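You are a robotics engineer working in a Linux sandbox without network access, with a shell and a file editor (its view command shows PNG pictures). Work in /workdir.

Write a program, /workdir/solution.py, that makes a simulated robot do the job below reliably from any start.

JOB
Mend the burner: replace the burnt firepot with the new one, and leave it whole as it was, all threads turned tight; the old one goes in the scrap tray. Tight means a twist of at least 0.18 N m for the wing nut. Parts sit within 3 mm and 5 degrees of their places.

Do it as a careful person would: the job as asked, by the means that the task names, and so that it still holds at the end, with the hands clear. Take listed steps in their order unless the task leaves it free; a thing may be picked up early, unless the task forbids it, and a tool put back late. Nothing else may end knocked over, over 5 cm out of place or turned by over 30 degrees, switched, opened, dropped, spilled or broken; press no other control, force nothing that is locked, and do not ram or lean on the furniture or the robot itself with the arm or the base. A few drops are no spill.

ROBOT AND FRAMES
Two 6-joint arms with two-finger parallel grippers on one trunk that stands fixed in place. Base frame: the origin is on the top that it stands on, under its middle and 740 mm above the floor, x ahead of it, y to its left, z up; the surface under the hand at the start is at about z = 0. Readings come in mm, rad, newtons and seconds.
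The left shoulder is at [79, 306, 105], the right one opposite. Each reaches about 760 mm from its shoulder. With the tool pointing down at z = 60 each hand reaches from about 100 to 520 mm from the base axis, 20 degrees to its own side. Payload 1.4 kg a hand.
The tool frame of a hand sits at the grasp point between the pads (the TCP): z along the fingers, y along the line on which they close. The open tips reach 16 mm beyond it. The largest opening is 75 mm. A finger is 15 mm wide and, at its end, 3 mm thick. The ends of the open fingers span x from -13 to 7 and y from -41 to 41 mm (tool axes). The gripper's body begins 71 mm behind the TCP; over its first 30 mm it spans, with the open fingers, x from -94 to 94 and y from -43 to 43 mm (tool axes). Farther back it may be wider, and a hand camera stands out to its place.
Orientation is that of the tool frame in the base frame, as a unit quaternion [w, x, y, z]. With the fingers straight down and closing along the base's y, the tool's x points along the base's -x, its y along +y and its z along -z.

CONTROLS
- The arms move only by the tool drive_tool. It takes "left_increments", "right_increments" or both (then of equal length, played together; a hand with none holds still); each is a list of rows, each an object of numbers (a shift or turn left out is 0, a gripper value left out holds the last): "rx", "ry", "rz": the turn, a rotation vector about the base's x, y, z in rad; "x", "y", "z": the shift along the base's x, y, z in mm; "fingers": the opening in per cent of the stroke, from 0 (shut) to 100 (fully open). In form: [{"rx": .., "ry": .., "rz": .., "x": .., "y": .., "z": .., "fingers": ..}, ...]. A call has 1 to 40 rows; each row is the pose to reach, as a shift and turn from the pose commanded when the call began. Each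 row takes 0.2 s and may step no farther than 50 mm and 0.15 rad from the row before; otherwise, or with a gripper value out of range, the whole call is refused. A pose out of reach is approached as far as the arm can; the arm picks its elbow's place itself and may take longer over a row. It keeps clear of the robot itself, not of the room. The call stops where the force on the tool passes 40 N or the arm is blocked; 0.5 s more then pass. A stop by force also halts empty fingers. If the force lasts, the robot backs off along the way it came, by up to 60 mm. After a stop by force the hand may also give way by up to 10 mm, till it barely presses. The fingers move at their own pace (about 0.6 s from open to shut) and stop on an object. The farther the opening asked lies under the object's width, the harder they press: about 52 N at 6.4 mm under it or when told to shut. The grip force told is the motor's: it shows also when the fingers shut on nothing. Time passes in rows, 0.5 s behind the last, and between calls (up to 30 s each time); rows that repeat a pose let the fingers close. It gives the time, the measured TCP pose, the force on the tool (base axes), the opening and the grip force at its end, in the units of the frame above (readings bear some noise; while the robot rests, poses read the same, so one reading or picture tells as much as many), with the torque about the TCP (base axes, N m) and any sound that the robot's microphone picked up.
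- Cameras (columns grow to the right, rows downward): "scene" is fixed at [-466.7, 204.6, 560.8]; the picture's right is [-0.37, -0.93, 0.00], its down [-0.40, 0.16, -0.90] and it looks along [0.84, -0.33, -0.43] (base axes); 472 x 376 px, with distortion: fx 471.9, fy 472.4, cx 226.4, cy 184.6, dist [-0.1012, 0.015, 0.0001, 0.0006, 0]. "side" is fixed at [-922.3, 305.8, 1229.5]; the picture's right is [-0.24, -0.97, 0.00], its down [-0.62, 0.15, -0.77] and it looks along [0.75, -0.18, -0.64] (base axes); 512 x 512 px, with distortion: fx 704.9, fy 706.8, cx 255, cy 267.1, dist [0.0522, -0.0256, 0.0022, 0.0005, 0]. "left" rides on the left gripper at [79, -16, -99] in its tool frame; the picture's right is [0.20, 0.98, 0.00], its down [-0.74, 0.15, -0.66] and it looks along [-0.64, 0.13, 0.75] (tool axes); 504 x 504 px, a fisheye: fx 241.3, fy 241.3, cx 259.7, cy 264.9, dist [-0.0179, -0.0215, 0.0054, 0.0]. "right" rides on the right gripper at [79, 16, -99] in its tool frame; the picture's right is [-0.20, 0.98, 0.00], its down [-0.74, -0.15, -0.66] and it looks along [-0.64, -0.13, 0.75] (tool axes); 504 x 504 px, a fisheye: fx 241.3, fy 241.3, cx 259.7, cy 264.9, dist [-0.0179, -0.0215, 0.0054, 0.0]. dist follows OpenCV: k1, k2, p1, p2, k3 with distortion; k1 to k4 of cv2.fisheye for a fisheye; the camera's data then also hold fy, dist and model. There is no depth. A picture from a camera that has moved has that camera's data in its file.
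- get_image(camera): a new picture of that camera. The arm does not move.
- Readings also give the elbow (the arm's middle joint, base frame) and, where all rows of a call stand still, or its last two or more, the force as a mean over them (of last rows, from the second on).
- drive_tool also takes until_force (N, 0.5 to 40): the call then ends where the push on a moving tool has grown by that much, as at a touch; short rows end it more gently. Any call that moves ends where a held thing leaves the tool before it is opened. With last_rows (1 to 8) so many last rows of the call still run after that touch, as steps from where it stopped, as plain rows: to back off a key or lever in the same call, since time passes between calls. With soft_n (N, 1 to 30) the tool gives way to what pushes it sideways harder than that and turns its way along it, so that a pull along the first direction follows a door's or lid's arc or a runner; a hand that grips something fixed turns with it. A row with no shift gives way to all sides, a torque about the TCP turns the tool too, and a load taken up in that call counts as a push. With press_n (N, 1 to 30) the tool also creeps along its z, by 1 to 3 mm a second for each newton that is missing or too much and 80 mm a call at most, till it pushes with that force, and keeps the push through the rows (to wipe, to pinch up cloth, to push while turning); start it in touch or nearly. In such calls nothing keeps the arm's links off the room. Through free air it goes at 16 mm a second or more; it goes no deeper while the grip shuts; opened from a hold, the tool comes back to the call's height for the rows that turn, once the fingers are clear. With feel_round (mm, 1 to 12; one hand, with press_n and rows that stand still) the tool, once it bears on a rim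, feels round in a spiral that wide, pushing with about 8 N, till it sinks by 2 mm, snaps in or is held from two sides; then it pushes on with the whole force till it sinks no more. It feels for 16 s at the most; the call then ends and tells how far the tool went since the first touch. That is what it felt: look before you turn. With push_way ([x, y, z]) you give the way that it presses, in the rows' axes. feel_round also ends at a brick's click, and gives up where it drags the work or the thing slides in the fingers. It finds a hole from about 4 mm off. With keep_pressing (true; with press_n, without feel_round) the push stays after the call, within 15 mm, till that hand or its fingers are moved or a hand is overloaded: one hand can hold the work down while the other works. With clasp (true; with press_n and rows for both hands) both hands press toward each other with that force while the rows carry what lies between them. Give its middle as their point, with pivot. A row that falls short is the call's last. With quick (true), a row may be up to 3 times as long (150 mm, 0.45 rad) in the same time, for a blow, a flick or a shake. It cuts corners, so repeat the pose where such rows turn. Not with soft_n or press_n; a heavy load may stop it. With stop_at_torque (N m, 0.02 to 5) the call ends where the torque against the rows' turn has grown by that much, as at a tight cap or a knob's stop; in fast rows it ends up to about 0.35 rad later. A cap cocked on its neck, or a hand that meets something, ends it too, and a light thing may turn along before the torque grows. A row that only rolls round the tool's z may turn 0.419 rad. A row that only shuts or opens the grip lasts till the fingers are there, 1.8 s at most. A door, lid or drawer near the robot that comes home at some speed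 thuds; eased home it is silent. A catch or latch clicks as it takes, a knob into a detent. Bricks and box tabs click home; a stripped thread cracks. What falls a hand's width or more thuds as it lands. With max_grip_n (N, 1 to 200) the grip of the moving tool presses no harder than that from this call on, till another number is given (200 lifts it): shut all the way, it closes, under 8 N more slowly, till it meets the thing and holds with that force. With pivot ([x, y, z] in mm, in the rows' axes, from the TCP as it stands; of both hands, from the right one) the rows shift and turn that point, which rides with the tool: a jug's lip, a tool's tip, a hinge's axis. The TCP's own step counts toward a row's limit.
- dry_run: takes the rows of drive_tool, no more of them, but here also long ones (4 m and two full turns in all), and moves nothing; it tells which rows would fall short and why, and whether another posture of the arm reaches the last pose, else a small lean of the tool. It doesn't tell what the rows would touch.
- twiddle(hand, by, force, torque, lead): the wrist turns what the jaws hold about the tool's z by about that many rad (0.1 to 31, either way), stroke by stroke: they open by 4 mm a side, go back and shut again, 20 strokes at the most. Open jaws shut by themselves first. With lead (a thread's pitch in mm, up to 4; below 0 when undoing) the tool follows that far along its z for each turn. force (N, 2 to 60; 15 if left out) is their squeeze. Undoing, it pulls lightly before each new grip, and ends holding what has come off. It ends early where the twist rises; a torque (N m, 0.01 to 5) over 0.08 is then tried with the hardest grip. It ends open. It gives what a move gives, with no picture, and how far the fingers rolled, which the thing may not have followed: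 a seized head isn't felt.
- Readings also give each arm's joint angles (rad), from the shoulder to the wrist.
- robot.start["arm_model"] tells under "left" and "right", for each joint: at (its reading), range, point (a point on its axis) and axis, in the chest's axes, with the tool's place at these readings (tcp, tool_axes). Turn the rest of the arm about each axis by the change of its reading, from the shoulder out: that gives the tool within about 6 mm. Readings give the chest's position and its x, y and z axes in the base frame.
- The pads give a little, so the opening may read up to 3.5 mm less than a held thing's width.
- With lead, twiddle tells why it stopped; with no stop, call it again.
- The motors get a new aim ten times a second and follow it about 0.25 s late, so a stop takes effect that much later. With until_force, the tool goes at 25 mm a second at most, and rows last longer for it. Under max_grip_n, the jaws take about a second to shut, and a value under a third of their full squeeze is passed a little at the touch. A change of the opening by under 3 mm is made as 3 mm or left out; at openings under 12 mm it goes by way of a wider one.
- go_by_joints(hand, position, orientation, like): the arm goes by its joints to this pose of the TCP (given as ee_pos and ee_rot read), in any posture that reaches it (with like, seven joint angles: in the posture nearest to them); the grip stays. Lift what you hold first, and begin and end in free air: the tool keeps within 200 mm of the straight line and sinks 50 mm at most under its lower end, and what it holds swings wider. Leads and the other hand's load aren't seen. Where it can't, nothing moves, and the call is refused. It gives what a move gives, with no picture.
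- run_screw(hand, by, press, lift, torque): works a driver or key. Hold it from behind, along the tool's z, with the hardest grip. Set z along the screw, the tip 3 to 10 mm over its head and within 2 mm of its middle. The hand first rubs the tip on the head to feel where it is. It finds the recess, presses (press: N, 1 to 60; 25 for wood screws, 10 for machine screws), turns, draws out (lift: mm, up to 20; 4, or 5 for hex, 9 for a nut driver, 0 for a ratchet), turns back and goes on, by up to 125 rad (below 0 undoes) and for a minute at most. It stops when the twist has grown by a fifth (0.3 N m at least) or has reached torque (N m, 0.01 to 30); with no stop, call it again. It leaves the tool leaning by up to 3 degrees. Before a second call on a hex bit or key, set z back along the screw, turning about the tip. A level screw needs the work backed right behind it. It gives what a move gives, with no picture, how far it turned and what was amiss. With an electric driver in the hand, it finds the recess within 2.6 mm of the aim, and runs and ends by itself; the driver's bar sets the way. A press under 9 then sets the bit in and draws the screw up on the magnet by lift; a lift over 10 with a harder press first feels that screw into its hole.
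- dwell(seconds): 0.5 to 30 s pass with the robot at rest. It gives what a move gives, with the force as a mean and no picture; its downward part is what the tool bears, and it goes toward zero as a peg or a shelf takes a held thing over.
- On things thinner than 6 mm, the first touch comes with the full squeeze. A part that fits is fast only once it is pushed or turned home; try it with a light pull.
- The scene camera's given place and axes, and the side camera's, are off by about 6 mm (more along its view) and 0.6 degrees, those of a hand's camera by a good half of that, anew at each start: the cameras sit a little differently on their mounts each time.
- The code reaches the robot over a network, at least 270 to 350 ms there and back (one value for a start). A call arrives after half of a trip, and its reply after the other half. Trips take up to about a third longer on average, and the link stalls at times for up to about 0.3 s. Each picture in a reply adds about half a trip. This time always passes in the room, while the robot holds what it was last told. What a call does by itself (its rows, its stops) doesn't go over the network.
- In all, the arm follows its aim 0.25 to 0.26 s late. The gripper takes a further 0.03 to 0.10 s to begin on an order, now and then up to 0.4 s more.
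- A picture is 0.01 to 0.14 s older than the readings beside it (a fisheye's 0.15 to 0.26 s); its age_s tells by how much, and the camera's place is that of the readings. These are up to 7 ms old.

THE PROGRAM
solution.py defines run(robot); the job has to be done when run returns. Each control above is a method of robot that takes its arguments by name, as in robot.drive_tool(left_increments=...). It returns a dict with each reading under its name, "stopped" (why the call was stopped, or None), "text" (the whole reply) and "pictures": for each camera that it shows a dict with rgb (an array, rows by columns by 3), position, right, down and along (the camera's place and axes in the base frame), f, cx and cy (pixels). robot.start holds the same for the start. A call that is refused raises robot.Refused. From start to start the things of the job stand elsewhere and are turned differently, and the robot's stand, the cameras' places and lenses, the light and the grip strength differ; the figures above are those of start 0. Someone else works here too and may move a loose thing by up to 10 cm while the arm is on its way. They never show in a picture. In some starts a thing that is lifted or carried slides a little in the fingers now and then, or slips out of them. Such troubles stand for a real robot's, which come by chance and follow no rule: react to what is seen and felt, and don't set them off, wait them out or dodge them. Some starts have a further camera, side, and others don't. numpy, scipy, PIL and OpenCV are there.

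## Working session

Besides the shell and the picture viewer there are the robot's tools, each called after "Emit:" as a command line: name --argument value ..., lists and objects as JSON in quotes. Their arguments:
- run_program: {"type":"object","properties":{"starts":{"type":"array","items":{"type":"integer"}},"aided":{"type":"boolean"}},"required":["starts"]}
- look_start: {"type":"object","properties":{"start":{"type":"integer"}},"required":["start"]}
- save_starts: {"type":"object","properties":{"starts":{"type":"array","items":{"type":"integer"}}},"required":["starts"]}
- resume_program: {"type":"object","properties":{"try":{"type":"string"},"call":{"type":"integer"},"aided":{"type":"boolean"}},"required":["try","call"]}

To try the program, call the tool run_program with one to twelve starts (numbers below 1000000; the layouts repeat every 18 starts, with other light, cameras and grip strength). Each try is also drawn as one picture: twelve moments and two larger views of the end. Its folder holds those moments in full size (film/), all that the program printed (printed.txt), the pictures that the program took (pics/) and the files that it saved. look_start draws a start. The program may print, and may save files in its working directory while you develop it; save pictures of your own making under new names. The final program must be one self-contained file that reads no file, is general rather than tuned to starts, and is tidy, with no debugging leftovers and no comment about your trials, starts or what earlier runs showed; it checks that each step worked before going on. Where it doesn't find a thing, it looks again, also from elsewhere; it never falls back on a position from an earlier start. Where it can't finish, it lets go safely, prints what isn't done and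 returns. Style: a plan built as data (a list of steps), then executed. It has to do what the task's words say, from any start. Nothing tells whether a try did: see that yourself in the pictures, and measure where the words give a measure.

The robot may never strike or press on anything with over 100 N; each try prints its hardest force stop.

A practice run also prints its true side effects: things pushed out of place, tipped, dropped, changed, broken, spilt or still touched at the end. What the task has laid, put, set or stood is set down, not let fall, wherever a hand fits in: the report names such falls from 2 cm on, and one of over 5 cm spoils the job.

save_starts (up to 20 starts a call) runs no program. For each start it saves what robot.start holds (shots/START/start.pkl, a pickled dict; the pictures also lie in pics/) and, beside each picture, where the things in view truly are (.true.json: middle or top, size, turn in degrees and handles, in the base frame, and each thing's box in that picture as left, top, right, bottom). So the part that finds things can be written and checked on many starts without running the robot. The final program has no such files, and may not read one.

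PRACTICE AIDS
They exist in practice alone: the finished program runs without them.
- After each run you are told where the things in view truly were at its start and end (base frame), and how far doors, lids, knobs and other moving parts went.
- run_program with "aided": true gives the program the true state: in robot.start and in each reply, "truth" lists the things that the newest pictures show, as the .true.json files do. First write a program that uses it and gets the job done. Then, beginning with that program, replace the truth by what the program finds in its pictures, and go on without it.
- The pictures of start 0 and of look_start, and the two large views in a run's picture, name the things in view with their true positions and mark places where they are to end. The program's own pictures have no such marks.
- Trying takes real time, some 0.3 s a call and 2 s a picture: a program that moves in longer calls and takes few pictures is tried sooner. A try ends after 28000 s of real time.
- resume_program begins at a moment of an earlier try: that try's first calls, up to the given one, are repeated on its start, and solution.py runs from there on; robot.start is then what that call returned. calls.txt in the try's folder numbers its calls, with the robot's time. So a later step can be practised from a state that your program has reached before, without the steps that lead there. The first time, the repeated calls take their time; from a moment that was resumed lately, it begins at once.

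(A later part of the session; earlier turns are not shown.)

Emit:
run_program --starts '[2,9,11,37,38,40,42,43,44,46,49,50]' --aided true

```text
start 2: the program ran to its end; ended at 1184 s after 574 calls; force stops 0; side effects: none; picture: runs/014_start2/film.png
truly, at the start (base frame, mm): burner base middle [303.0, -61.0, 48.0], turned -68.0 degrees; new firepot middle [408.0, -207.0, 30.0], turned 22.0 degrees; baffle bar middle [289.0, -67.0, 92.0], turned -68.0 degrees; wing nut middle [263.0, -4.0, 98.0], turned -68.0 degrees; wing nut middle [314.0, -130.0, 98.0], turned -68.0 degrees; burnt firepot middle [289.0, -67.0, 52.0], turned -68.0 degrees; scrap tray top [743.0, -276.0, 4.0], turned 82.0 degrees; white tile shard middle [304.0, 374.0, 9.0], turned -136.0 degrees; leaflet middle [549.0, 60.0, 133.0], turned -31.0 degrees; scrap tray middle [743.0, -276.0, 11.0], turned 82.0 degrees
truly, at the end (base frame, mm): burner base middle [303.0, -61.0, 48.0], turned -68.0 degrees; new firepot middle [289.0, -67.0, 52.0], turned -68.0 degrees; baffle bar middle [290.0, -68.0, 92.0], turned 112.0 degrees; wing nut middle [263.0, -4.0, 98.0], turned 26.0 degrees; wing nut middle [315.0, -130.0, 98.0], turned 118.0 degrees; burnt firepot middle [746.0, -276.0, 34.0], turned 7.0 degrees; scrap tray top [744.0, -276.0, 4.0], turned 82.0 degrees; white tile shard middle [304.0, 374.0, 9.0], turned -136.0 degrees
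Trouble: the right arm was stopped in row 4 (right hand): t
Trouble: the right arm was stopped in row 2 (right hand): t
The burner is mended.

start 9: the program ran to its end; ended at 948 s after 440 calls; force stops 0; side effects: none; picture: runs/014_start9/film.png
truly, at the start (base frame, mm): burner base middle [268.0, -122.0, 48.0], turned -96.0 degrees; new firepot middle [499.0, -327.0, 30.0], turned 51.0 degrees; baffle bar middle [253.0, -120.0, 92.0], turned -96.0 degrees; wing nut middle [260.0, -52.0, 98.0], turned -96.0 degrees; wing nut middle [246.0, -188.0, 98.0], turned -96.0 degrees; burnt firepot middle [253.0, -120.0, 52.0], turned -96.0 degrees; scrap tray top [300.0, -335.0, 4.0], turned -76.0 degrees; scrap tray middle [300.0, -335.0, 11.0], turned -76.0 degrees; white tile shard middle [680.0, 250.0, 9.0], turned 179.0 degrees; leaflet middle [709.0, -159.0, 133.0], turned -96.0 degrees
truly, at the end (base frame, mm): burner base middle [267.0, -121.0, 48.0], turned -96.0 degrees; new firepot middle [253.0, -120.0, 52.0], turned -96.0 degrees; baffle bar middle [253.0, -120.0, 92.0], turned -96.0 degrees; wing nut middle [259.0, -52.0, 98.0], turned -40.0 degrees; wing nut middle [246.0, -187.0, 98.0], turned -63.0 degrees; burnt firepot middle [301.0, -336.0, 34.0], turned 104.0 degrees; scrap tray top [300.0, -335.0, 4.0], turned -76.0 degrees; scrap tray middle [300.0, -335.0, 11.0], turned -76.0 degrees
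Trouble: the new pot isn't where it was
The burner is mended.

start 11: the program ran to its end; ended at 887 s after 413 calls; force stops 3, the hardest at 527 N; side effects: none; picture: runs/014_start11/film.png
truly, at the start (base frame, mm): burner base middle [220.0, 113.0, 48.0], turned -48.0 degrees; new firepot middle [456.0, -126.0, 30.0], turned -167.0 degrees; baffle bar middle [209.0, 102.0, 92.0], turned -48.0 degrees; wing nut middle [163.0, 153.0, 98.0], turned -48.0 degrees; wing nut middle [254.0, 52.0, 98.0], turned -48.0 degrees; burnt firepot middle [209.0, 102.0, 52.0], turned -48.0 degrees; scrap tray top [610.0, 112.0, 4.0], turned -20.0 degrees; leaflet middle [419.0, 356.0, 133.0], turned -1.0 degrees; scrap tray middle [610.0, 112.0, 11.0], turned -20.0 degrees
truly, at the end (base frame, mm): burner base middle [220.0, 112.0, 48.0], turned -48.0 degrees; new firepot middle [456.0, -126.0, 30.0], turned -167.0 degrees; baffle bar middle [330.0, 60.0, 10.0], turned -102.0 degrees; wing nut middle [420.0, 127.0, 11.0], turned 60.0 degrees; wing nut middle [296.0, -97.0, 11.0], turned 30.0 degrees; burnt firepot middle [208.0, 102.0, 52.0], turned -48.0 degrees; scrap tray top [610.0, 112.0, 4.0], turned -20.0 degrees; leaflet middle [419.0, 356.0, 133.0], turned -1.0 degrees
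Trouble: the left arm was stopped in row 12 (left hand): th
Trouble: the fingers missed the bar
Trouble: the left arm was held back from a pose out of reac
Trouble: the fingers missed the bar
Trouble: the fingers missed the bar
Trouble: the fingers missed the bar
Not done: lay the baffle bar aside; put the burnt firepot in the scrap tray; set the new firepot in the burner; put the baffle bar back; screw the first wing nut on, tight; screw the second wing nut on, tight; take the hands clear

start 37: the program ran to its end; ended at 247 s after 95 calls; force stops 0; side effects: none; picture: runs/014_start37/film.png
truly, at the start (base frame, mm): burner base middle [399.0, 183.0, 48.0], turned -23.0 degrees; new firepot middle [224.0, -56.0, 30.0], turned 174.0 degrees; baffle bar middle [394.0, 169.0, 92.0], turned -23.0 degrees; wing nut middle [331.0, 195.0, 98.0], turned -23.0 degrees; wing nut middle [456.0, 142.0, 98.0], turned -23.0 degrees; burnt firepot middle [394.0, 169.0, 52.0], turned -23.0 degrees; scrap tray top [430.0, -177.0, 4.0], turned 64.0 degrees; scrap tray middle [430.0, -177.0, 11.0], turned 64.0 degrees; leaflet middle [647.0, 148.0, 133.0], turned -83.0 degrees; white tile shard middle [630.0, 500.0, 9.0], turned 179.0 degrees
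truly, at the end (base frame, mm): burner base middle [399.0, 183.0, 48.0], turned -23.0 degrees; new firepot middle [224.0, -56.0, 30.0], turned 174.0 degrees; baffle bar middle [394.0, 169.0, 92.0], turned -23.0 degrees; wing nut middle [220.0, 276.0, 11.0], turned -119.0 degrees; wing nut middle [456.0, 142.0, 98.0], turned -23.0 degrees; burnt firepot middle [394.0, 169.0, 52.0], turned -23.0 degrees; scrap tray top [430.0, -177.0, 4.0], turned 64.0 degrees; scrap tray middle [430.0, -177.0, 11.0], turned 64.0 degrees
Trouble: no hand reaches the place of the second nut
Trouble: no hand reaches the place of the second nut
Trouble: no hand reaches the place of the second nut
Trouble: no hand reaches the place of the second nut
Trouble: no hand reaches the place of the second nut
Trouble: no hand reaches the place of the second nut
Not done: unscrew the second wing nut and lay it aside; lay the baffle bar aside; put the burnt firepot in the scrap tray; set the new firepot in the burner; put the baffle bar back; screw the first wing nut on, tight; screw the second wing nut on, tight; take the hands clear

start 38: the program ran to its end; ended at 629 s after 254 calls; force stops 0; side effects: none; picture: runs/014_start38/film.png
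truly, at the start (base frame, mm): burner base middle [303.0, -61.0, 48.0], turned -68.0 degrees; new firepot middle [408.0, -207.0, 30.0], turned 22.0 degrees; baffle bar middle [289.0, -67.0, 92.0], turned -68.0 degrees; wing nut middle [263.0, -4.0, 98.0], turned -68.0 degrees; wing nut middle [314.0, -130.0, 98.0], turned -68.0 degrees; burnt firepot middle [289.0, -67.0, 52.0], turned -68.0 degrees; scrap tray top [743.0, -276.0, 4.0], turned 82.0 degrees; white tile shard middle [304.0, 374.0, 9.0], turned -136.0 degrees; leaflet middle [549.0, 60.0, 133.0], turned -31.0 degrees; scrap tray middle [743.0, -276.0, 11.0], turned 82.0 degrees
truly, at the end (base frame, mm): burner base middle [303.0, -61.0, 48.0], turned -68.0 degrees; new firepot middle [408.0, -207.0, 30.0], turned 22.0 degrees; baffle bar middle [289.0, -67.0, 92.0], turned -68.0 degrees; wing nut middle [201.0, 100.0, 11.0], turned 28.0 degrees; wing nut middle [354.0, -161.0, 7.0], turned 60.0 degrees; burnt firepot middle [289.0, -67.0, 52.0], turned -68.0 degrees; scrap tray top [743.0, -276.0, 4.0], turned 82.0 degrees
Trouble: the right arm was test drop
Trouble: the second nut wasn't in sight
Trouble: the second nut wasn't in sight
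Trouble: the second nut wasn't in sight
Trouble: the second nut wasn't in sight
Trouble: the second nut wasn't in sight
Not done: unscrew the second wing nut and lay it aside; lay the baffle bar aside; put the burnt firepot in the scrap tray; set the new firepot in the burner; put the baffle bar back; screw the first wing nut on, tight; screw the second wing nut on, tight; take the hands clear

start 40: the program ran to its end; ended at 1244 s after 606 calls; force stops 0; side effects: none; picture: runs/014_start40/film.png
truly, at the start (base frame, mm): burner base middle [175.0, 56.0, 48.0], turned -35.0 degrees; new firepot middle [366.0, 58.0, 30.0], turned -60.0 degrees; baffle bar middle [167.0, 43.0, 92.0], turned -35.0 degrees; wing nut middle [111.0, 82.0, 98.0], turned -35.0 degrees; wing nut middle [223.0, 5.0, 98.0], turned -35.0 degrees; burnt firepot middle [167.0, 43.0, 52.0], turned -35.0 degrees; scrap tray top [692.0, 88.0, 4.0], turned 101.0 degrees; leaflet middle [399.0, 327.0, 133.0], turned -13.0 degrees; scrap tray middle [692.0, 88.0, 11.0], turned 101.0 degrees
truly, at the end (base frame, mm): burner base middle [175.0, 55.0, 48.0], turned -35.0 degrees; new firepot middle [167.0, 42.0, 52.0], turned -35.0 degrees; baffle bar middle [167.0, 43.0, 92.0], turned 145.0 degrees; wing nut middle [111.0, 82.0, 98.0], turned 158.0 degrees; wing nut middle [223.0, 4.0, 98.0], turned -29.0 degrees; burnt firepot middle [690.0, 90.0, 34.0], turned -19.0 degrees; scrap tray top [690.0, 88.0, 4.0], turned 101.0 degrees; leaflet middle [399.0, 327.0, 133.0], turned -13.0 degrees
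Trouble: the left arm was test drop
Trouble: the left arm was test drop
Trouble: the right arm was test drop
Trouble: the right arm was test drop
The burner is mended.

start 42: the program ran to its end; ended at 989 s after 378 calls; force stops 0; side effects: none; picture: runs/014_start42/film.png
truly, at the start (base frame, mm): burner base middle [312.0, -173.0, 48.0], turned 8.0 degrees; new firepot middle [515.0, -257.0, 30.0], turned 143.0 degrees; baffle bar middle [314.0, -188.0, 92.0], turned 8.0 degrees; wing nut middle [247.0, -197.0, 98.0], turned 8.0 degrees; wing nut middle [382.0, -178.0, 98.0], turned 8.0 degrees; burnt firepot middle [314.0, -188.0, 52.0], turned 8.0 degrees; scrap tray top [612.0, -77.0, 4.0], turned 131.0 degrees; leaflet middle [480.0, 194.0, 133.0], turned 16.0 degrees; scrap tray middle [612.0, -77.0, 11.0], turned 131.0 degrees
truly, at the end (base frame, mm): burner base middle [312.0, -173.0, 48.0], turned 8.0 degrees; new firepot middle [382.0, -407.0, 28.0], turned -172.0 degrees; baffle bar middle [176.0, 23.0, 10.0], turned 89.0 degrees; wing nut middle [223.0, -373.0, 11.0], turned -60.0 degrees; wing nut middle [383.0, -363.0, 7.0], turned 107.0 degrees; burnt firepot middle [615.0, -77.0, 34.0], turned 12.0 degrees; scrap tray top [614.0, -76.0, 4.0], turned 131.0 degrees; leaflet middle [480.0, 194.0, 133.0], turned 16.0 degrees
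Trouble: the right arm was test drop
Trouble: I can't find the new pot
Trouble: I can't find the new pot
Trouble: the new pot wasn't in sight
Trouble: the new pot wasn't in sight
Trouble: the new pot wasn't in sight
Not done: set the new firepot in the burner; put the baffle bar back; screw the first wing nut on, tight; screw the second wing nut on, tight; take the hands clear

start 43: the program ran to its end; ended at 1976 s after 1006 calls; force stops 1, the hardest at 40 N; side effects: none; picture: runs/014_start43/film.png
truly, at the start (base frame, mm): burner base middle [251.0, 82.0, 48.0], turned -92.0 degrees; new firepot middle [369.0, -102.0, 30.0], turned -4.0 degrees; baffle bar middle [236.0, 82.0, 92.0], turned -92.0 degrees; wing nut middle [238.0, 150.0, 98.0], turned -92.0 degrees; wing nut middle [234.0, 14.0, 98.0], turned -92.0 degrees; burnt firepot middle [236.0, 82.0, 52.0], turned -92.0 degrees; scrap tray top [510.0, -273.0, 4.0], turned 12.0 degrees; scrap tray middle [510.0, -273.0, 11.0], turned 12.0 degrees; white tile shard middle [163.0, 516.0, 9.0], turned -136.0 degrees; leaflet middle [548.0, 154.0, 133.0], turned -38.0 degrees
truly, at the end (base frame, mm): burner base middle [251.0, 82.0, 48.0], turned -92.0 degrees; new firepot middle [236.0, 83.0, 52.0], turned 89.0 degrees; baffle bar middle [237.0, 84.0, 92.0], turned 88.0 degrees; wing nut middle [238.0, 151.0, 98.0], turned 165.0 degrees; wing nut middle [234.0, 15.0, 98.0], turned 42.0 degrees; burnt firepot middle [507.0, -275.0, 34.0], turned -168.0 degrees; scrap tray top [510.0, -273.0, 4.0], turned 12.0 degrees; white tile shard middle [163.0, 516.0, 9.0], turned -136.0 degrees; scrap tray middle [510.0, -273.0, 11.0], turned 12.0 degrees; leaflet middle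 [557.0, 156.0, 133.0], turned -40.0 degrees
Trouble: the left arm was test drop
Trouble: the left arm was test drop
Trouble: the bar wasn't in sight
Trouble: the right arm was test drop
Trouble: the left arm was test drop
Trouble: the fingers missed the first nut
Trouble: the left arm was held back from a pose out of reac
Trouble: the left arm was test drop
The burner is mended.

start 44: the program ran to its end; ended at 252 s after 126 calls; force stops 0; side effects: none; picture: runs/014_start44/film.png
truly, at the start (base frame, mm): burner base middle [252.0, -53.0, 48.0], turned -46.0 degrees; new firepot middle [444.0, 173.0, 30.0], turned -95.0 degrees; baffle bar middle [242.0, -63.0, 92.0], turned -46.0 degrees; wing nut middle [194.0, -15.0, 98.0], turned -46.0 degrees; wing nut middle [289.0, -112.0, 98.0], turned -46.0 degrees; burnt firepot middle [242.0, -63.0, 52.0], turned -46.0 degrees; scrap tray top [471.0, -18.0, 4.0], turned -67.0 degrees; leaflet middle [378.0, 377.0, 133.0], turned -3.0 degrees; scrap tray middle [471.0, -18.0, 11.0], turned -67.0 degrees
truly, at the end (base frame, mm): burner base middle [252.0, -53.0, 48.0], turned -46.0 degrees; new firepot middle [444.0, 173.0, 30.0], turned -95.0 degrees; baffle bar middle [242.0, -63.0, 92.0], turned -46.0 degrees; wing nut middle [194.0, -15.0, 98.0], turned -46.0 degrees; wing nut middle [289.0, -112.0, 98.0], turned -46.0 degrees; burnt firepot middle [242.0, -63.0, 52.0], turned -46.0 degrees; scrap tray top [471.0, -18.0, 4.0], turned -67.0 degrees; leaflet middle [378.0, 377.0, 133.0], turned -3.0 degrees
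Trouble: the fingers missed the first nut
Trouble: the fingers missed the first nut
Trouble: the fingers missed the first nut
Trouble: the fingers missed the first nut
Trouble: the fingers missed the first nut
Trouble: the fingers missed the first nut
Not done: unscrew the first wing nut and lay it aside; unscrew the second wing nut and lay it aside; lay the baffle bar aside; put the burnt firepot in the scrap tray; set the new firepot in the burner; put the baffle bar back; screw the first wing nut on, tight; screw the second wing nut on, tight; take the hands clear

start 46: the program ran to its end; ended at 711 s after 316 calls; force stops 4, the hardest at 43 N; side effects: burnt pot was dropped, not set down; picture: runs/014_start46/film.png
truly, at the start (base frame, mm): burner base middle [272.0, 325.0, 48.0], turned -90.0 degrees; new firepot middle [408.0, 297.0, 30.0], turned -112.0 degrees; baffle bar middle [257.0, 326.0, 92.0], turned -90.0 degrees; wing nut middle [257.0, 394.0, 98.0], turned -90.0 degrees; wing nut middle [256.0, 258.0, 98.0], turned -90.0 degrees; burnt firepot middle [257.0, 326.0, 52.0], turned -90.0 degrees; scrap tray top [534.0, -29.0, 4.0], turned 13.0 degrees; leaflet middle [687.0, 374.0, 133.0], turned -100.0 degrees; scrap tray middle [534.0, -29.0, 11.0], turned 13.0 degrees
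truly, at the end (base frame, mm): burner base middle [231.0, 54.0, 48.0], turned -65.0 degrees; new firepot middle [478.0, 358.0, 30.0], turned -115.0 degrees; baffle bar middle [405.0, 132.0, 10.0], turned -118.0 degrees; wing nut middle [344.0, 527.0, 11.0], turned 91.0 degrees; wing nut middle [272.0, 102.0, 7.0], turned -174.0 degrees; burnt firepot middle [425.0, 207.0, 31.0], turned -111.0 degrees; scrap tray top [534.0, -29.0, 4.0], turned 13.0 degrees
Trouble: the left arm was test drop
Trouble: the right arm was test drop
Trouble: the left arm was stopped in row 10 (left hand): th
Trouble: the left arm was stopped in row 6 (left hand): the
Trouble: the left arm was stopped in row 5 (left hand): the
Trouble: the left arm was stopped in row 6 (left hand): the
Trouble: the left arm was stopped in row 6 (left hand): the
Trouble: the old pot wasn't in sight
Trouble: the old pot wasn't in sight
Not done: put the burnt firepot in the scrap tray; set the new firepot in the burner; put the baffle bar back; screw the first wing nut on, tight; screw the second wing nut on, tight; take the hands clear

start 49: the program ran to its end; ended at 1521 s after 818 calls; force stops 0; side effects: none; picture: runs/014_start49/film.png
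truly, at the start (base frame, mm): burner base middle [266.0, 36.0, 48.0], turned -77.0 degrees; new firepot middle [432.0, -92.0, 30.0], turned 93.0 degrees; baffle bar middle [251.0, 32.0, 92.0], turned -77.0 degrees; wing nut middle [236.0, 99.0, 98.0], turned -77.0 degrees; wing nut middle [266.0, -34.0, 98.0], turned -77.0 degrees; burnt firepot middle [251.0, 32.0, 52.0], turned -77.0 degrees; scrap tray top [561.0, -341.0, 4.0], turned 62.0 degrees; leaflet middle [504.0, 208.0, 133.0], turned -44.0 degrees; scrap tray middle [561.0, -341.0, 11.0], turned 62.0 degrees; white tile shard middle [233.0, 445.0, 9.0], turned -136.0 degrees
truly, at the end (base frame, mm): burner base middle [251.0, 40.0, 48.0], turned -70.0 degrees; new firepot middle [238.0, 35.0, 52.0], turned -70.0 degrees; baffle bar middle [238.0, 34.0, 92.0], turned -71.0 degrees; wing nut middle [215.0, 99.0, 98.0], turned -175.0 degrees; wing nut middle [260.0, -29.0, 98.0], turned -39.0 degrees; burnt firepot middle [563.0, -342.0, 34.0], turned 62.0 degrees; scrap tray top [561.0, -341.0, 4.0], turned 62.0 degrees; white tile shard middle [233.0, 445.0, 9.0], turned -136.0 degrees; leaflet middle [504.0, 208.0, 133.0], turned -44.0 degrees; scrap tray middle [561.0, -341.0, 11.0], turned 62.0 degrees
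Trouble: the left arm was test drop
Trouble: the bar isn't where it was
Trouble: the fingers missed the bar
Trouble: the right arm was test drop
Trouble: the right arm was test drop
The burner is mended.

start 50: the program ran to its end; ended at 1592 s after 761 calls; force stops 0; side effects: none; picture: runs/014_start50/film.png
truly, at the start (base frame, mm): burner base middle [210.0, -24.0, 48.0], turned -45.0 degrees; new firepot middle [273.0, -203.0, 30.0], turned 78.0 degrees; baffle bar middle [199.0, -34.0, 92.0], turned -45.0 degrees; wing nut middle [152.0, 14.0, 98.0], turned -45.0 degrees; wing nut middle [247.0, -83.0, 98.0], turned -45.0 degrees; burnt firepot middle [199.0, -34.0, 52.0], turned -45.0 degrees; scrap tray top [432.0, -88.0, 4.0], turned -7.0 degrees; leaflet middle [543.0, 197.0, 133.0], turned -49.0 degrees; scrap tray middle [432.0, -88.0, 11.0], turned -7.0 degrees
truly, at the end (base frame, mm): burner base middle [210.0, -24.0, 48.0], turned -46.0 degrees; new firepot middle [199.0, -34.0, 52.0], turned -45.0 degrees; baffle bar middle [199.0, -35.0, 92.0], turned -46.0 degrees; wing nut middle [152.0, 14.0, 98.0], turned -179.0 degrees; wing nut middle [247.0, -83.0, 98.0], turned 123.0 degrees; burnt firepot middle [430.0, -88.0, 34.0], turned -7.0 degrees; scrap tray top [432.0, -88.0, 4.0], turned -7.0 degrees; white tile shard middle [163.0, 516.0, 9.0], turned -136.0 degrees; leaflet middle [543.0, 197.0, 133.0], turned -49.0 degrees; scrap tray middle [432.0, -88.0, 11.0], turned -7.0 degrees
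Trouble: the right arm was test drop
Trouble: the right arm was test drop
Trouble: the right arm was test drop
Trouble: the right arm was test drop
Trouble: the fingers missed the first nut
Trouble: the left arm was held back from a pose out of reac
Trouble: the left arm was held back from a pose out of reac
Trouble: the left arm was held back from a pose out of reac
Trouble: the first nut wasn't in sight
Trouble: the fingers missed the second nut
The burner is mended.
```

```bash
cd /workdir && export OMP_NUM_THREADS=1 OPENBLAS_NUM_THREADS=1; (python3 replay.py 014_start{44,37,11,38,42,46} >/dev/null 2>&1 & python3 replay.py 014_start{43,49,50,40,2,9} > /dev/null 2>&1 &) ; grep -v "way " runs/014_start44/notes.txt | sed -n 8,42p | cut -c1-150; echo; grep -E "take_off|ways|discover|see burner" runs/014_start37/notes.txt | sed -n '1,5p;$p' | cut -c1-150; tail -5 runs/014_start37/notes.txt | cut -c1-150
```

```text
21 42  discover new pot True [462.5 155.6 -3.3 82.9 0.2] err [18 -17 -3 -2] tilt0 cpu3.6
21 42 take_off first nut
21 42  unscrew first nut
21 42   come_to_nut first nut 0.26
21 42    ways r1.0/0 r1.0/0 l1.9/4 
21 42    come_to right burner 65 55.00
24 60     see burner OK ex0.71/366/c1 d [-5.0 -1.9 -0.1 0.1 -0.4 0.4] at [241.6 -70.2 0.3 -48.3 0.0] err [0 -7 -0 -2] tilt0 
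24 60    ways r0.0/0 r0.0/0 r0.9/4 
24 60    come_to right burner 45
26 64     see burner OK ex0.83/428/c2 d [-1.4 -3.3 1.2 0.4 -0.0 -0.0] at [240.4 -73.0 1.3 -48.4 0.2] err [-1 -10 1 -2] tilt0 
26 64    come_to right burner 45
28 69     see burner OK ex0.73/274/c3 d [2.9 2.1 -0.4 -0.3 0.1 0.0] at [241.5 -75.1 0.8 -48.4 0.2] err [0 -12 0 -2] tilt0 
29 69    see first nut OK ex0.69/38/c0 d [-0.0 -0.1 -0.2 0.0 -0.0 0.5] loc [-68.0 -0.0 86.8 0.5 0.0] err [2 -10 1 -2] tilt0 
29 69    set_nut 86.82 gap 55.0 tq 0.09 F[-2 -0 1] err [2 -10 1 -2] tilt0 
29 69    come_to right burner 35
31 75     see burner OK ex0.83/395/c1 d [-0.6 -0.2 0.7 0.2 -0.1 -0.0] at [241.2 -75.3 1.0 -48.4 0.3] err [0 -12 0 -2] tilt0 
31 75    aim right burner 1.50
32 77     reach miss 1.3 [0.2 1.3 0.4] F[1 4 2] 
33 77     see burner OK ex0.82/420/c0 d [-0.6 0.5 0.1 0.0 -0.1 0.0] at [241.1 -75.0 0.7 -48.4 0.2] err [-0 -12 0 -2] tilt0 
34 79   reach miss 0.7 [-0.3 0.6 -0.4] F[2 2 2] 
35 82   STOP right stopped in row 5 (right hand): the torque grew by the amount asked; the commanded pose is  F [-0 0 -3] tq-0.55
35 82   !! Trouble('the fingers missed the first nut')
35 82 recover
38 87 take_off first nut
38 87  unscrew first nut
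38 87   come_to_nut first nut 0.26
38 87    ways r0.0/0 r0.0/0 r0.9/4 
38 87    come_to right burner 65 55.00
40 90     see burner OK ex0.73/370/c0 d [-0.2 -1.1 -0.4 -0.1 0.1 0.1] at [240.7 -75.5 0.3 -48.3 0.3] err [-0 -12 -0 -2] tilt0 
40 90    ways r0.0/0 r0.0/0 r0.9/4 
40 90    come_to right burner 45
42 94     see burner OK ex0.86/444/c0 d [1.0 -0.0 0.7 0.1 -0.1 -0.1] at [241.0 -75.6 0.6 -48.3 0.3] err [-0 -12 0 -2] tilt0 
42 94    come_to right burner 45
44 99     see burner OK ex0.72/267/c1 d [-0.1 1.0 -0.6 -0.2 0.0 0.0] at [241.4 -75.6 0.2 -48.2 0.3] err [0 -12 -0 -2] tilt0 
45 99    see first nut OK ex0.74/41/c0 d [-0.1 0.1 -0.5 -0.0 -0.0 0.3] loc [-68.1 0.1 86.5 0.8 0.0] err [2 -10 0 -1] tilt0 

21 43  discover burner True [395.5 170.6 1.2 -22.8 0.2] err [2 2 1 0] tilt0 cpu5.6
21 43  discover tray True [430.9 -176.7 -3.0 64.3 0.2] err [1 0 -12 0] tilt0 
21 43  discover new pot True [221.1 -54.1 -1.8 -5.8 0.1] err [-3 2 -2 0] tilt0 cpu3.5
21 43 take_off first nut
21 43    ways l1.0/0 l1.0/0 l1.9/4 
92 241 take_off second nut
92 241     !! Trouble('no hand reaches the place of the second nut')
92 241 recover
94 244 give_up
94 244  rest
94 244   way left vias 0 gap 46 
```

```bash
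cd /workdir && awk '/lay_aside bar/{c++} c>=1' runs/014_start11/notes.txt | grep -vE "way |reach miss|aim " | head -70 | cut -c1-165; grep -n "527" runs/014_start11/notes.txt | cut -c1-200 | head
```

```text
146 394 lay_aside bar
146 394  ways l0.0/0 l1.2/8 l1.5/8 
146 394  take bar
146 394   ways l0.0/0 l0.0/0 r1.0/0 
146 394   pick bar
146 394    come_to left burner 57 53
149 398     see burner OK ex0.86/426/c0 d [-0.3 0.3 0.1 0.0 0.2 0.1] at [208.9 99.9 1.9 -47.9 0.3] err [0 -3 1 0] tilt0 
152 401     see burner OK ex0.83/463/c0 d [-0.7 -0.2 0.2 0.0 0.2 -0.0] at [208.7 100.0 2.0 -47.9 0.3] err [0 -3 2 0] tilt0 
154 404     see burner OK ex0.82/477/c0 d [-0.3 0.0 0.2 -0.1 -0.0 0.1] at [208.6 100.2 2.2 -47.8 0.3] err [0 -3 2 0] tilt0 
156 407    taken left gap 23.6 lean 0 
158 409    see bar OK ex0.79/162/c0 d [0.2 -0.1 0.2 -0.0 -0.2 -0.1] loc [-1.2 -0.1 20.6 0.0 -0.7 0.1] err [-1 -1 2 0] tilt0 
159 411  ways l0.0/0 l1.2/8 l1.6/8 
159 411  park bar
159 411   free_spot [420.0 25.0 0.0 -150.0 0.0] 
159 411   set_down bar
160 415    STOP left stopped in row 12 (left hand): the held thing left the tool; the commanded pose is now the F [0 -1 0] tq-0.03
160 415    !! Trouble('the left arm was stopped in row 12 (left hand): the held thing left the tool; the commanded pose is now the measured one')
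160 415 recover
163 420 lay_aside bar
163 420  search bar
166 426   see burner OK ex0.84/247/c0 d [0.7 1.0 -1.5 0.3 -0.2 0.0] at [209.2 100.4 0.9 -47.8 0.1] err [0 -3 0 0] tilt0 
170 433   see burner OK ex0.75/174/c0 d [-0.2 -0.1 0.3 -0.1 -0.0 -0.1] at [209.2 100.5 1.0 -47.8 0.2] err [0 -2 1 0] tilt0 
170 433   track_down bar True reach 200 [326.6 59.3 0.0 77.6 0.0] inb [109 59 9] lie (0, 0) err [1 -3 0 -0] tilt0 cpu6.2
172 444   see burner OK ex0.78/296/c0 d [-1.4 -0.1 0.3 0.1 0.2 0.1] at [208.7 100.9 1.3 -47.8 0.1] err [-0 -2 1 0] tilt0 
174 448   see burner OK ex0.85/247/c0 d [-0.2 -0.8 0.2 -0.2 0.0 -0.1] at [208.5 101.0 1.3 -47.9 0.2] err [-0 -2 1 0] tilt0 
176 452   see burner OK ex0.69/216/c0 d [0.3 0.2 0.5 0.0 0.1 0.1] at [208.5 100.8 1.5 -47.8 0.2] err [-0 -2 1 0] tilt0 
176 452   track_down bar True reach 50 [325.9 59.9 0.0 -102.2 0.0] inb [109 59 9] lie (0, 0) err [-0 -2 0 -0] tilt0 cpu4.8
176 452  ways l0.0/0 l1.2/8 l1.6/8 
176 452  take bar
176 452   ways l0.0/0 l0.0/0 r1.0/0 
176 452   pick bar
176 452    come_to left bar 57 34.50
179 462     see bar OK ex0.73/181/c0 d [0.2 -0.6 1.4 0.4 -0.2 -0.2] at [325.3 59.8 1.1 -102.4 0.4] err [-1 -2 1 -0] tilt0 
184 467     see bar OK ex0.70/184/c1 d [1.0 -1.0 -1.9 0.5 -0.1 -0.1] at [324.7 59.4 -0.2 -102.5 0.9] err [-1 -3 -0 -1] tilt0 
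189 473     see bar OK ex0.69/160/c0 d [0.7 -0.3 -0.6 -0.0 -0.1 0.0] at [324.6 59.1 -0.5 -102.5 0.9] err [-2 -3 -0 -1] tilt0 
198 484     see bar OK ex0.69/152/c9 d [-1.0 -2.6 -4.7 -0.2 0.4 -0.0] at [324.2 59.2 -2.4 -102.5 1.0] err [-2 -3 -2 -1] tilt0 
203 492     see bar OK ex0.68/155/c3 d [-0.7 -1.6 -2.6 -0.0 0.1 0.1] at [324.1 59.2 -3.2 -102.5 1.1] err [-2 -3 -3 -1] tilt0 
209 504    !! Trouble('the fingers missed the bar')
209 504 recover
212 509 lay_aside bar
212 509  search bar
215 515   see burner OK ex0.84/273/c1 d [1.6 1.2 -0.1 0.2 -0.4 -0.2] at [209.0 101.0 2.0 -47.9 0.1] err [0 -2 1 0] tilt0 
217 519   see burner OK ex0.87/206/c0 d [0.4 -0.1 0.5 -0.0 -0.0 -0.0] at [209.1 100.7 2.3 -47.9 0.1] err [0 -2 2 0] tilt0 
219 523   see burner OK ex0.73/213/c1 d [0.8 0.1 -0.1 -0.1 -0.1 0.1] at [209.1 100.7 2.2 -47.8 0.2] err [0 -2 2 0] tilt0 
219 523   track_down bar True reach 200 [326.1 59.4 0.0 -102.3 0.0] inb [109 59 8] lie (0, 0) err [0 -3 0 -0] tilt0 cpu7.5
221 536   see burner OK ex0.78/315/c0 d [-0.6 0.0 0.2 0.1 0.1 0.1] at [208.9 100.9 2.3 -47.8 0.1] err [0 -2 2 0] tilt0 
223 540   see burner OK ex0.82/245/c0 d [0.2 0.3 0.3 -0.1 -0.0 -0.0] at [209.2 100.7 2.4 -47.8 0.1] err [0 -2 2 0] tilt0 
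225 546   see burner OK ex0.69/189/c0 d [0.3 0.1 0.6 -0.0 -0.0 0.0] at [209.0 100.8 2.6 -47.8 0.2] err [0 -2 2 0] tilt0 
225 546   track_down bar True reach 50 [326.1 59.5 0.0 77.6 0.0] inb [109 59 8] lie (0, 0) err [0 -2 0 -0] tilt0 cpu5.1
225 546  ways l0.0/0 l1.2/8 l1.6/8 
225 546  take bar
225 546   ways l0.0/0 l0.0/0 r1.0/0 
225 546   pick bar
225 546    come_to left bar 57 34.50
228 559     see bar OK ex0.82/216/c0 d [-1.7 -0.9 3.2 1.0 0.6 0.0] at [326.5 57.9 2.4 77.7 1.2] err [1 -4 2 -0] tilt0 
233 564     see bar OK ex0.80/204/c1 d [0.2 1.0 -2.1 0.1 -0.1 -0.1] at [326.1 58.1 1.3 77.6 1.2] err [0 -4 1 -0] tilt0 
238 570     see bar OK ex0.80/204/c6 d [0.8 2.5 -3.3 0.4 -0.2 -0.0] at [325.5 58.5 -0.1 77.6 1.5] err [-0 -4 -0 -0] tilt0 
247 580     see bar OK ex0.81/205/c8 d [-0.1 2.6 -4.1 0.2 -0.1 -0.1] at [325.0 58.5 -1.6 77.6 1.4] err [-1 -4 -2 -0] tilt0 
252 586     see bar OK ex0.79/201/c3 d [0.0 1.1 -2.2 0.1 -0.1 -0.1] at [324.9 58.5 -2.2 77.6 1.4] err [-1 -4 -2 -0] tilt0 
258 595    STOP left stopped in row 1 (left hand): the force on the tool passed its limit at 45 N (the readings F [-3 2 5] tq0.02
258 595    taken left gap 24.1 lean 1 
260 597    see bar OK ex0.35/53/c88 ex0.84/184/c85 d [5.9 -14.1 -6.3 -8.9 -0.3 0.9] loc [-4.9 -14.1 74.5 8.9 -1.7 -0.8] err [1 -3 4 -0] tilt0 
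261 599  ways l0.0/0 l1.2/8 l1.6/8 
261 599  park bar
261 599   free_spot [420.0 25.0 0.0 -150.0 0.0] 
261 599   set_down bar
262 608    STOP left held back from a pose out of reach F [-6 6 -7] tq0.02
262 608    !! Trouble('the left arm was held back from a pose out of reach')
262 608 recover
265 612 lay_aside bar
389:409 878    STOP left stopped in row 1 (left hand): the force on the tool passed its limit at 527 N (the reading F [3 1 6] tq0.00
```

```bash
cd /workdir; ls; wc -l src/*; ls runs | tail -20; pgrep -fa replay
```

```text
build.sh
cases
cs.py
dev.py
fake.py
fake2.py
mkset.py
old
pics
replay.py
runs
shots
show_truth.py
solution.py
src
start0
tcase.py
true7.pkl
true8.pkl
u1.py
u7.py
w1.py
w5.py
w6.py
   253 src/a_geom.py
   136 src/b_fit.py
    87 src/c_arm.py
    88 src/d_models.py
   272 src/e_hand.py
   271 src/f_room.py
   378 src/g_sight.py
   663 src/h_job.py
    43 src/i_plan.py
    22 src/rec.py
   100 src/z_dev.py
  2313 total
013_start25
013_start26
013_start28
013_start30
013_start31
013_start32
013_start33
013_start34
014_start11
014_start2
014_start37
014_start38
014_start40
014_start42
014_start43
014_start44
014_start46
014_start49
014_start50
014_start9
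```

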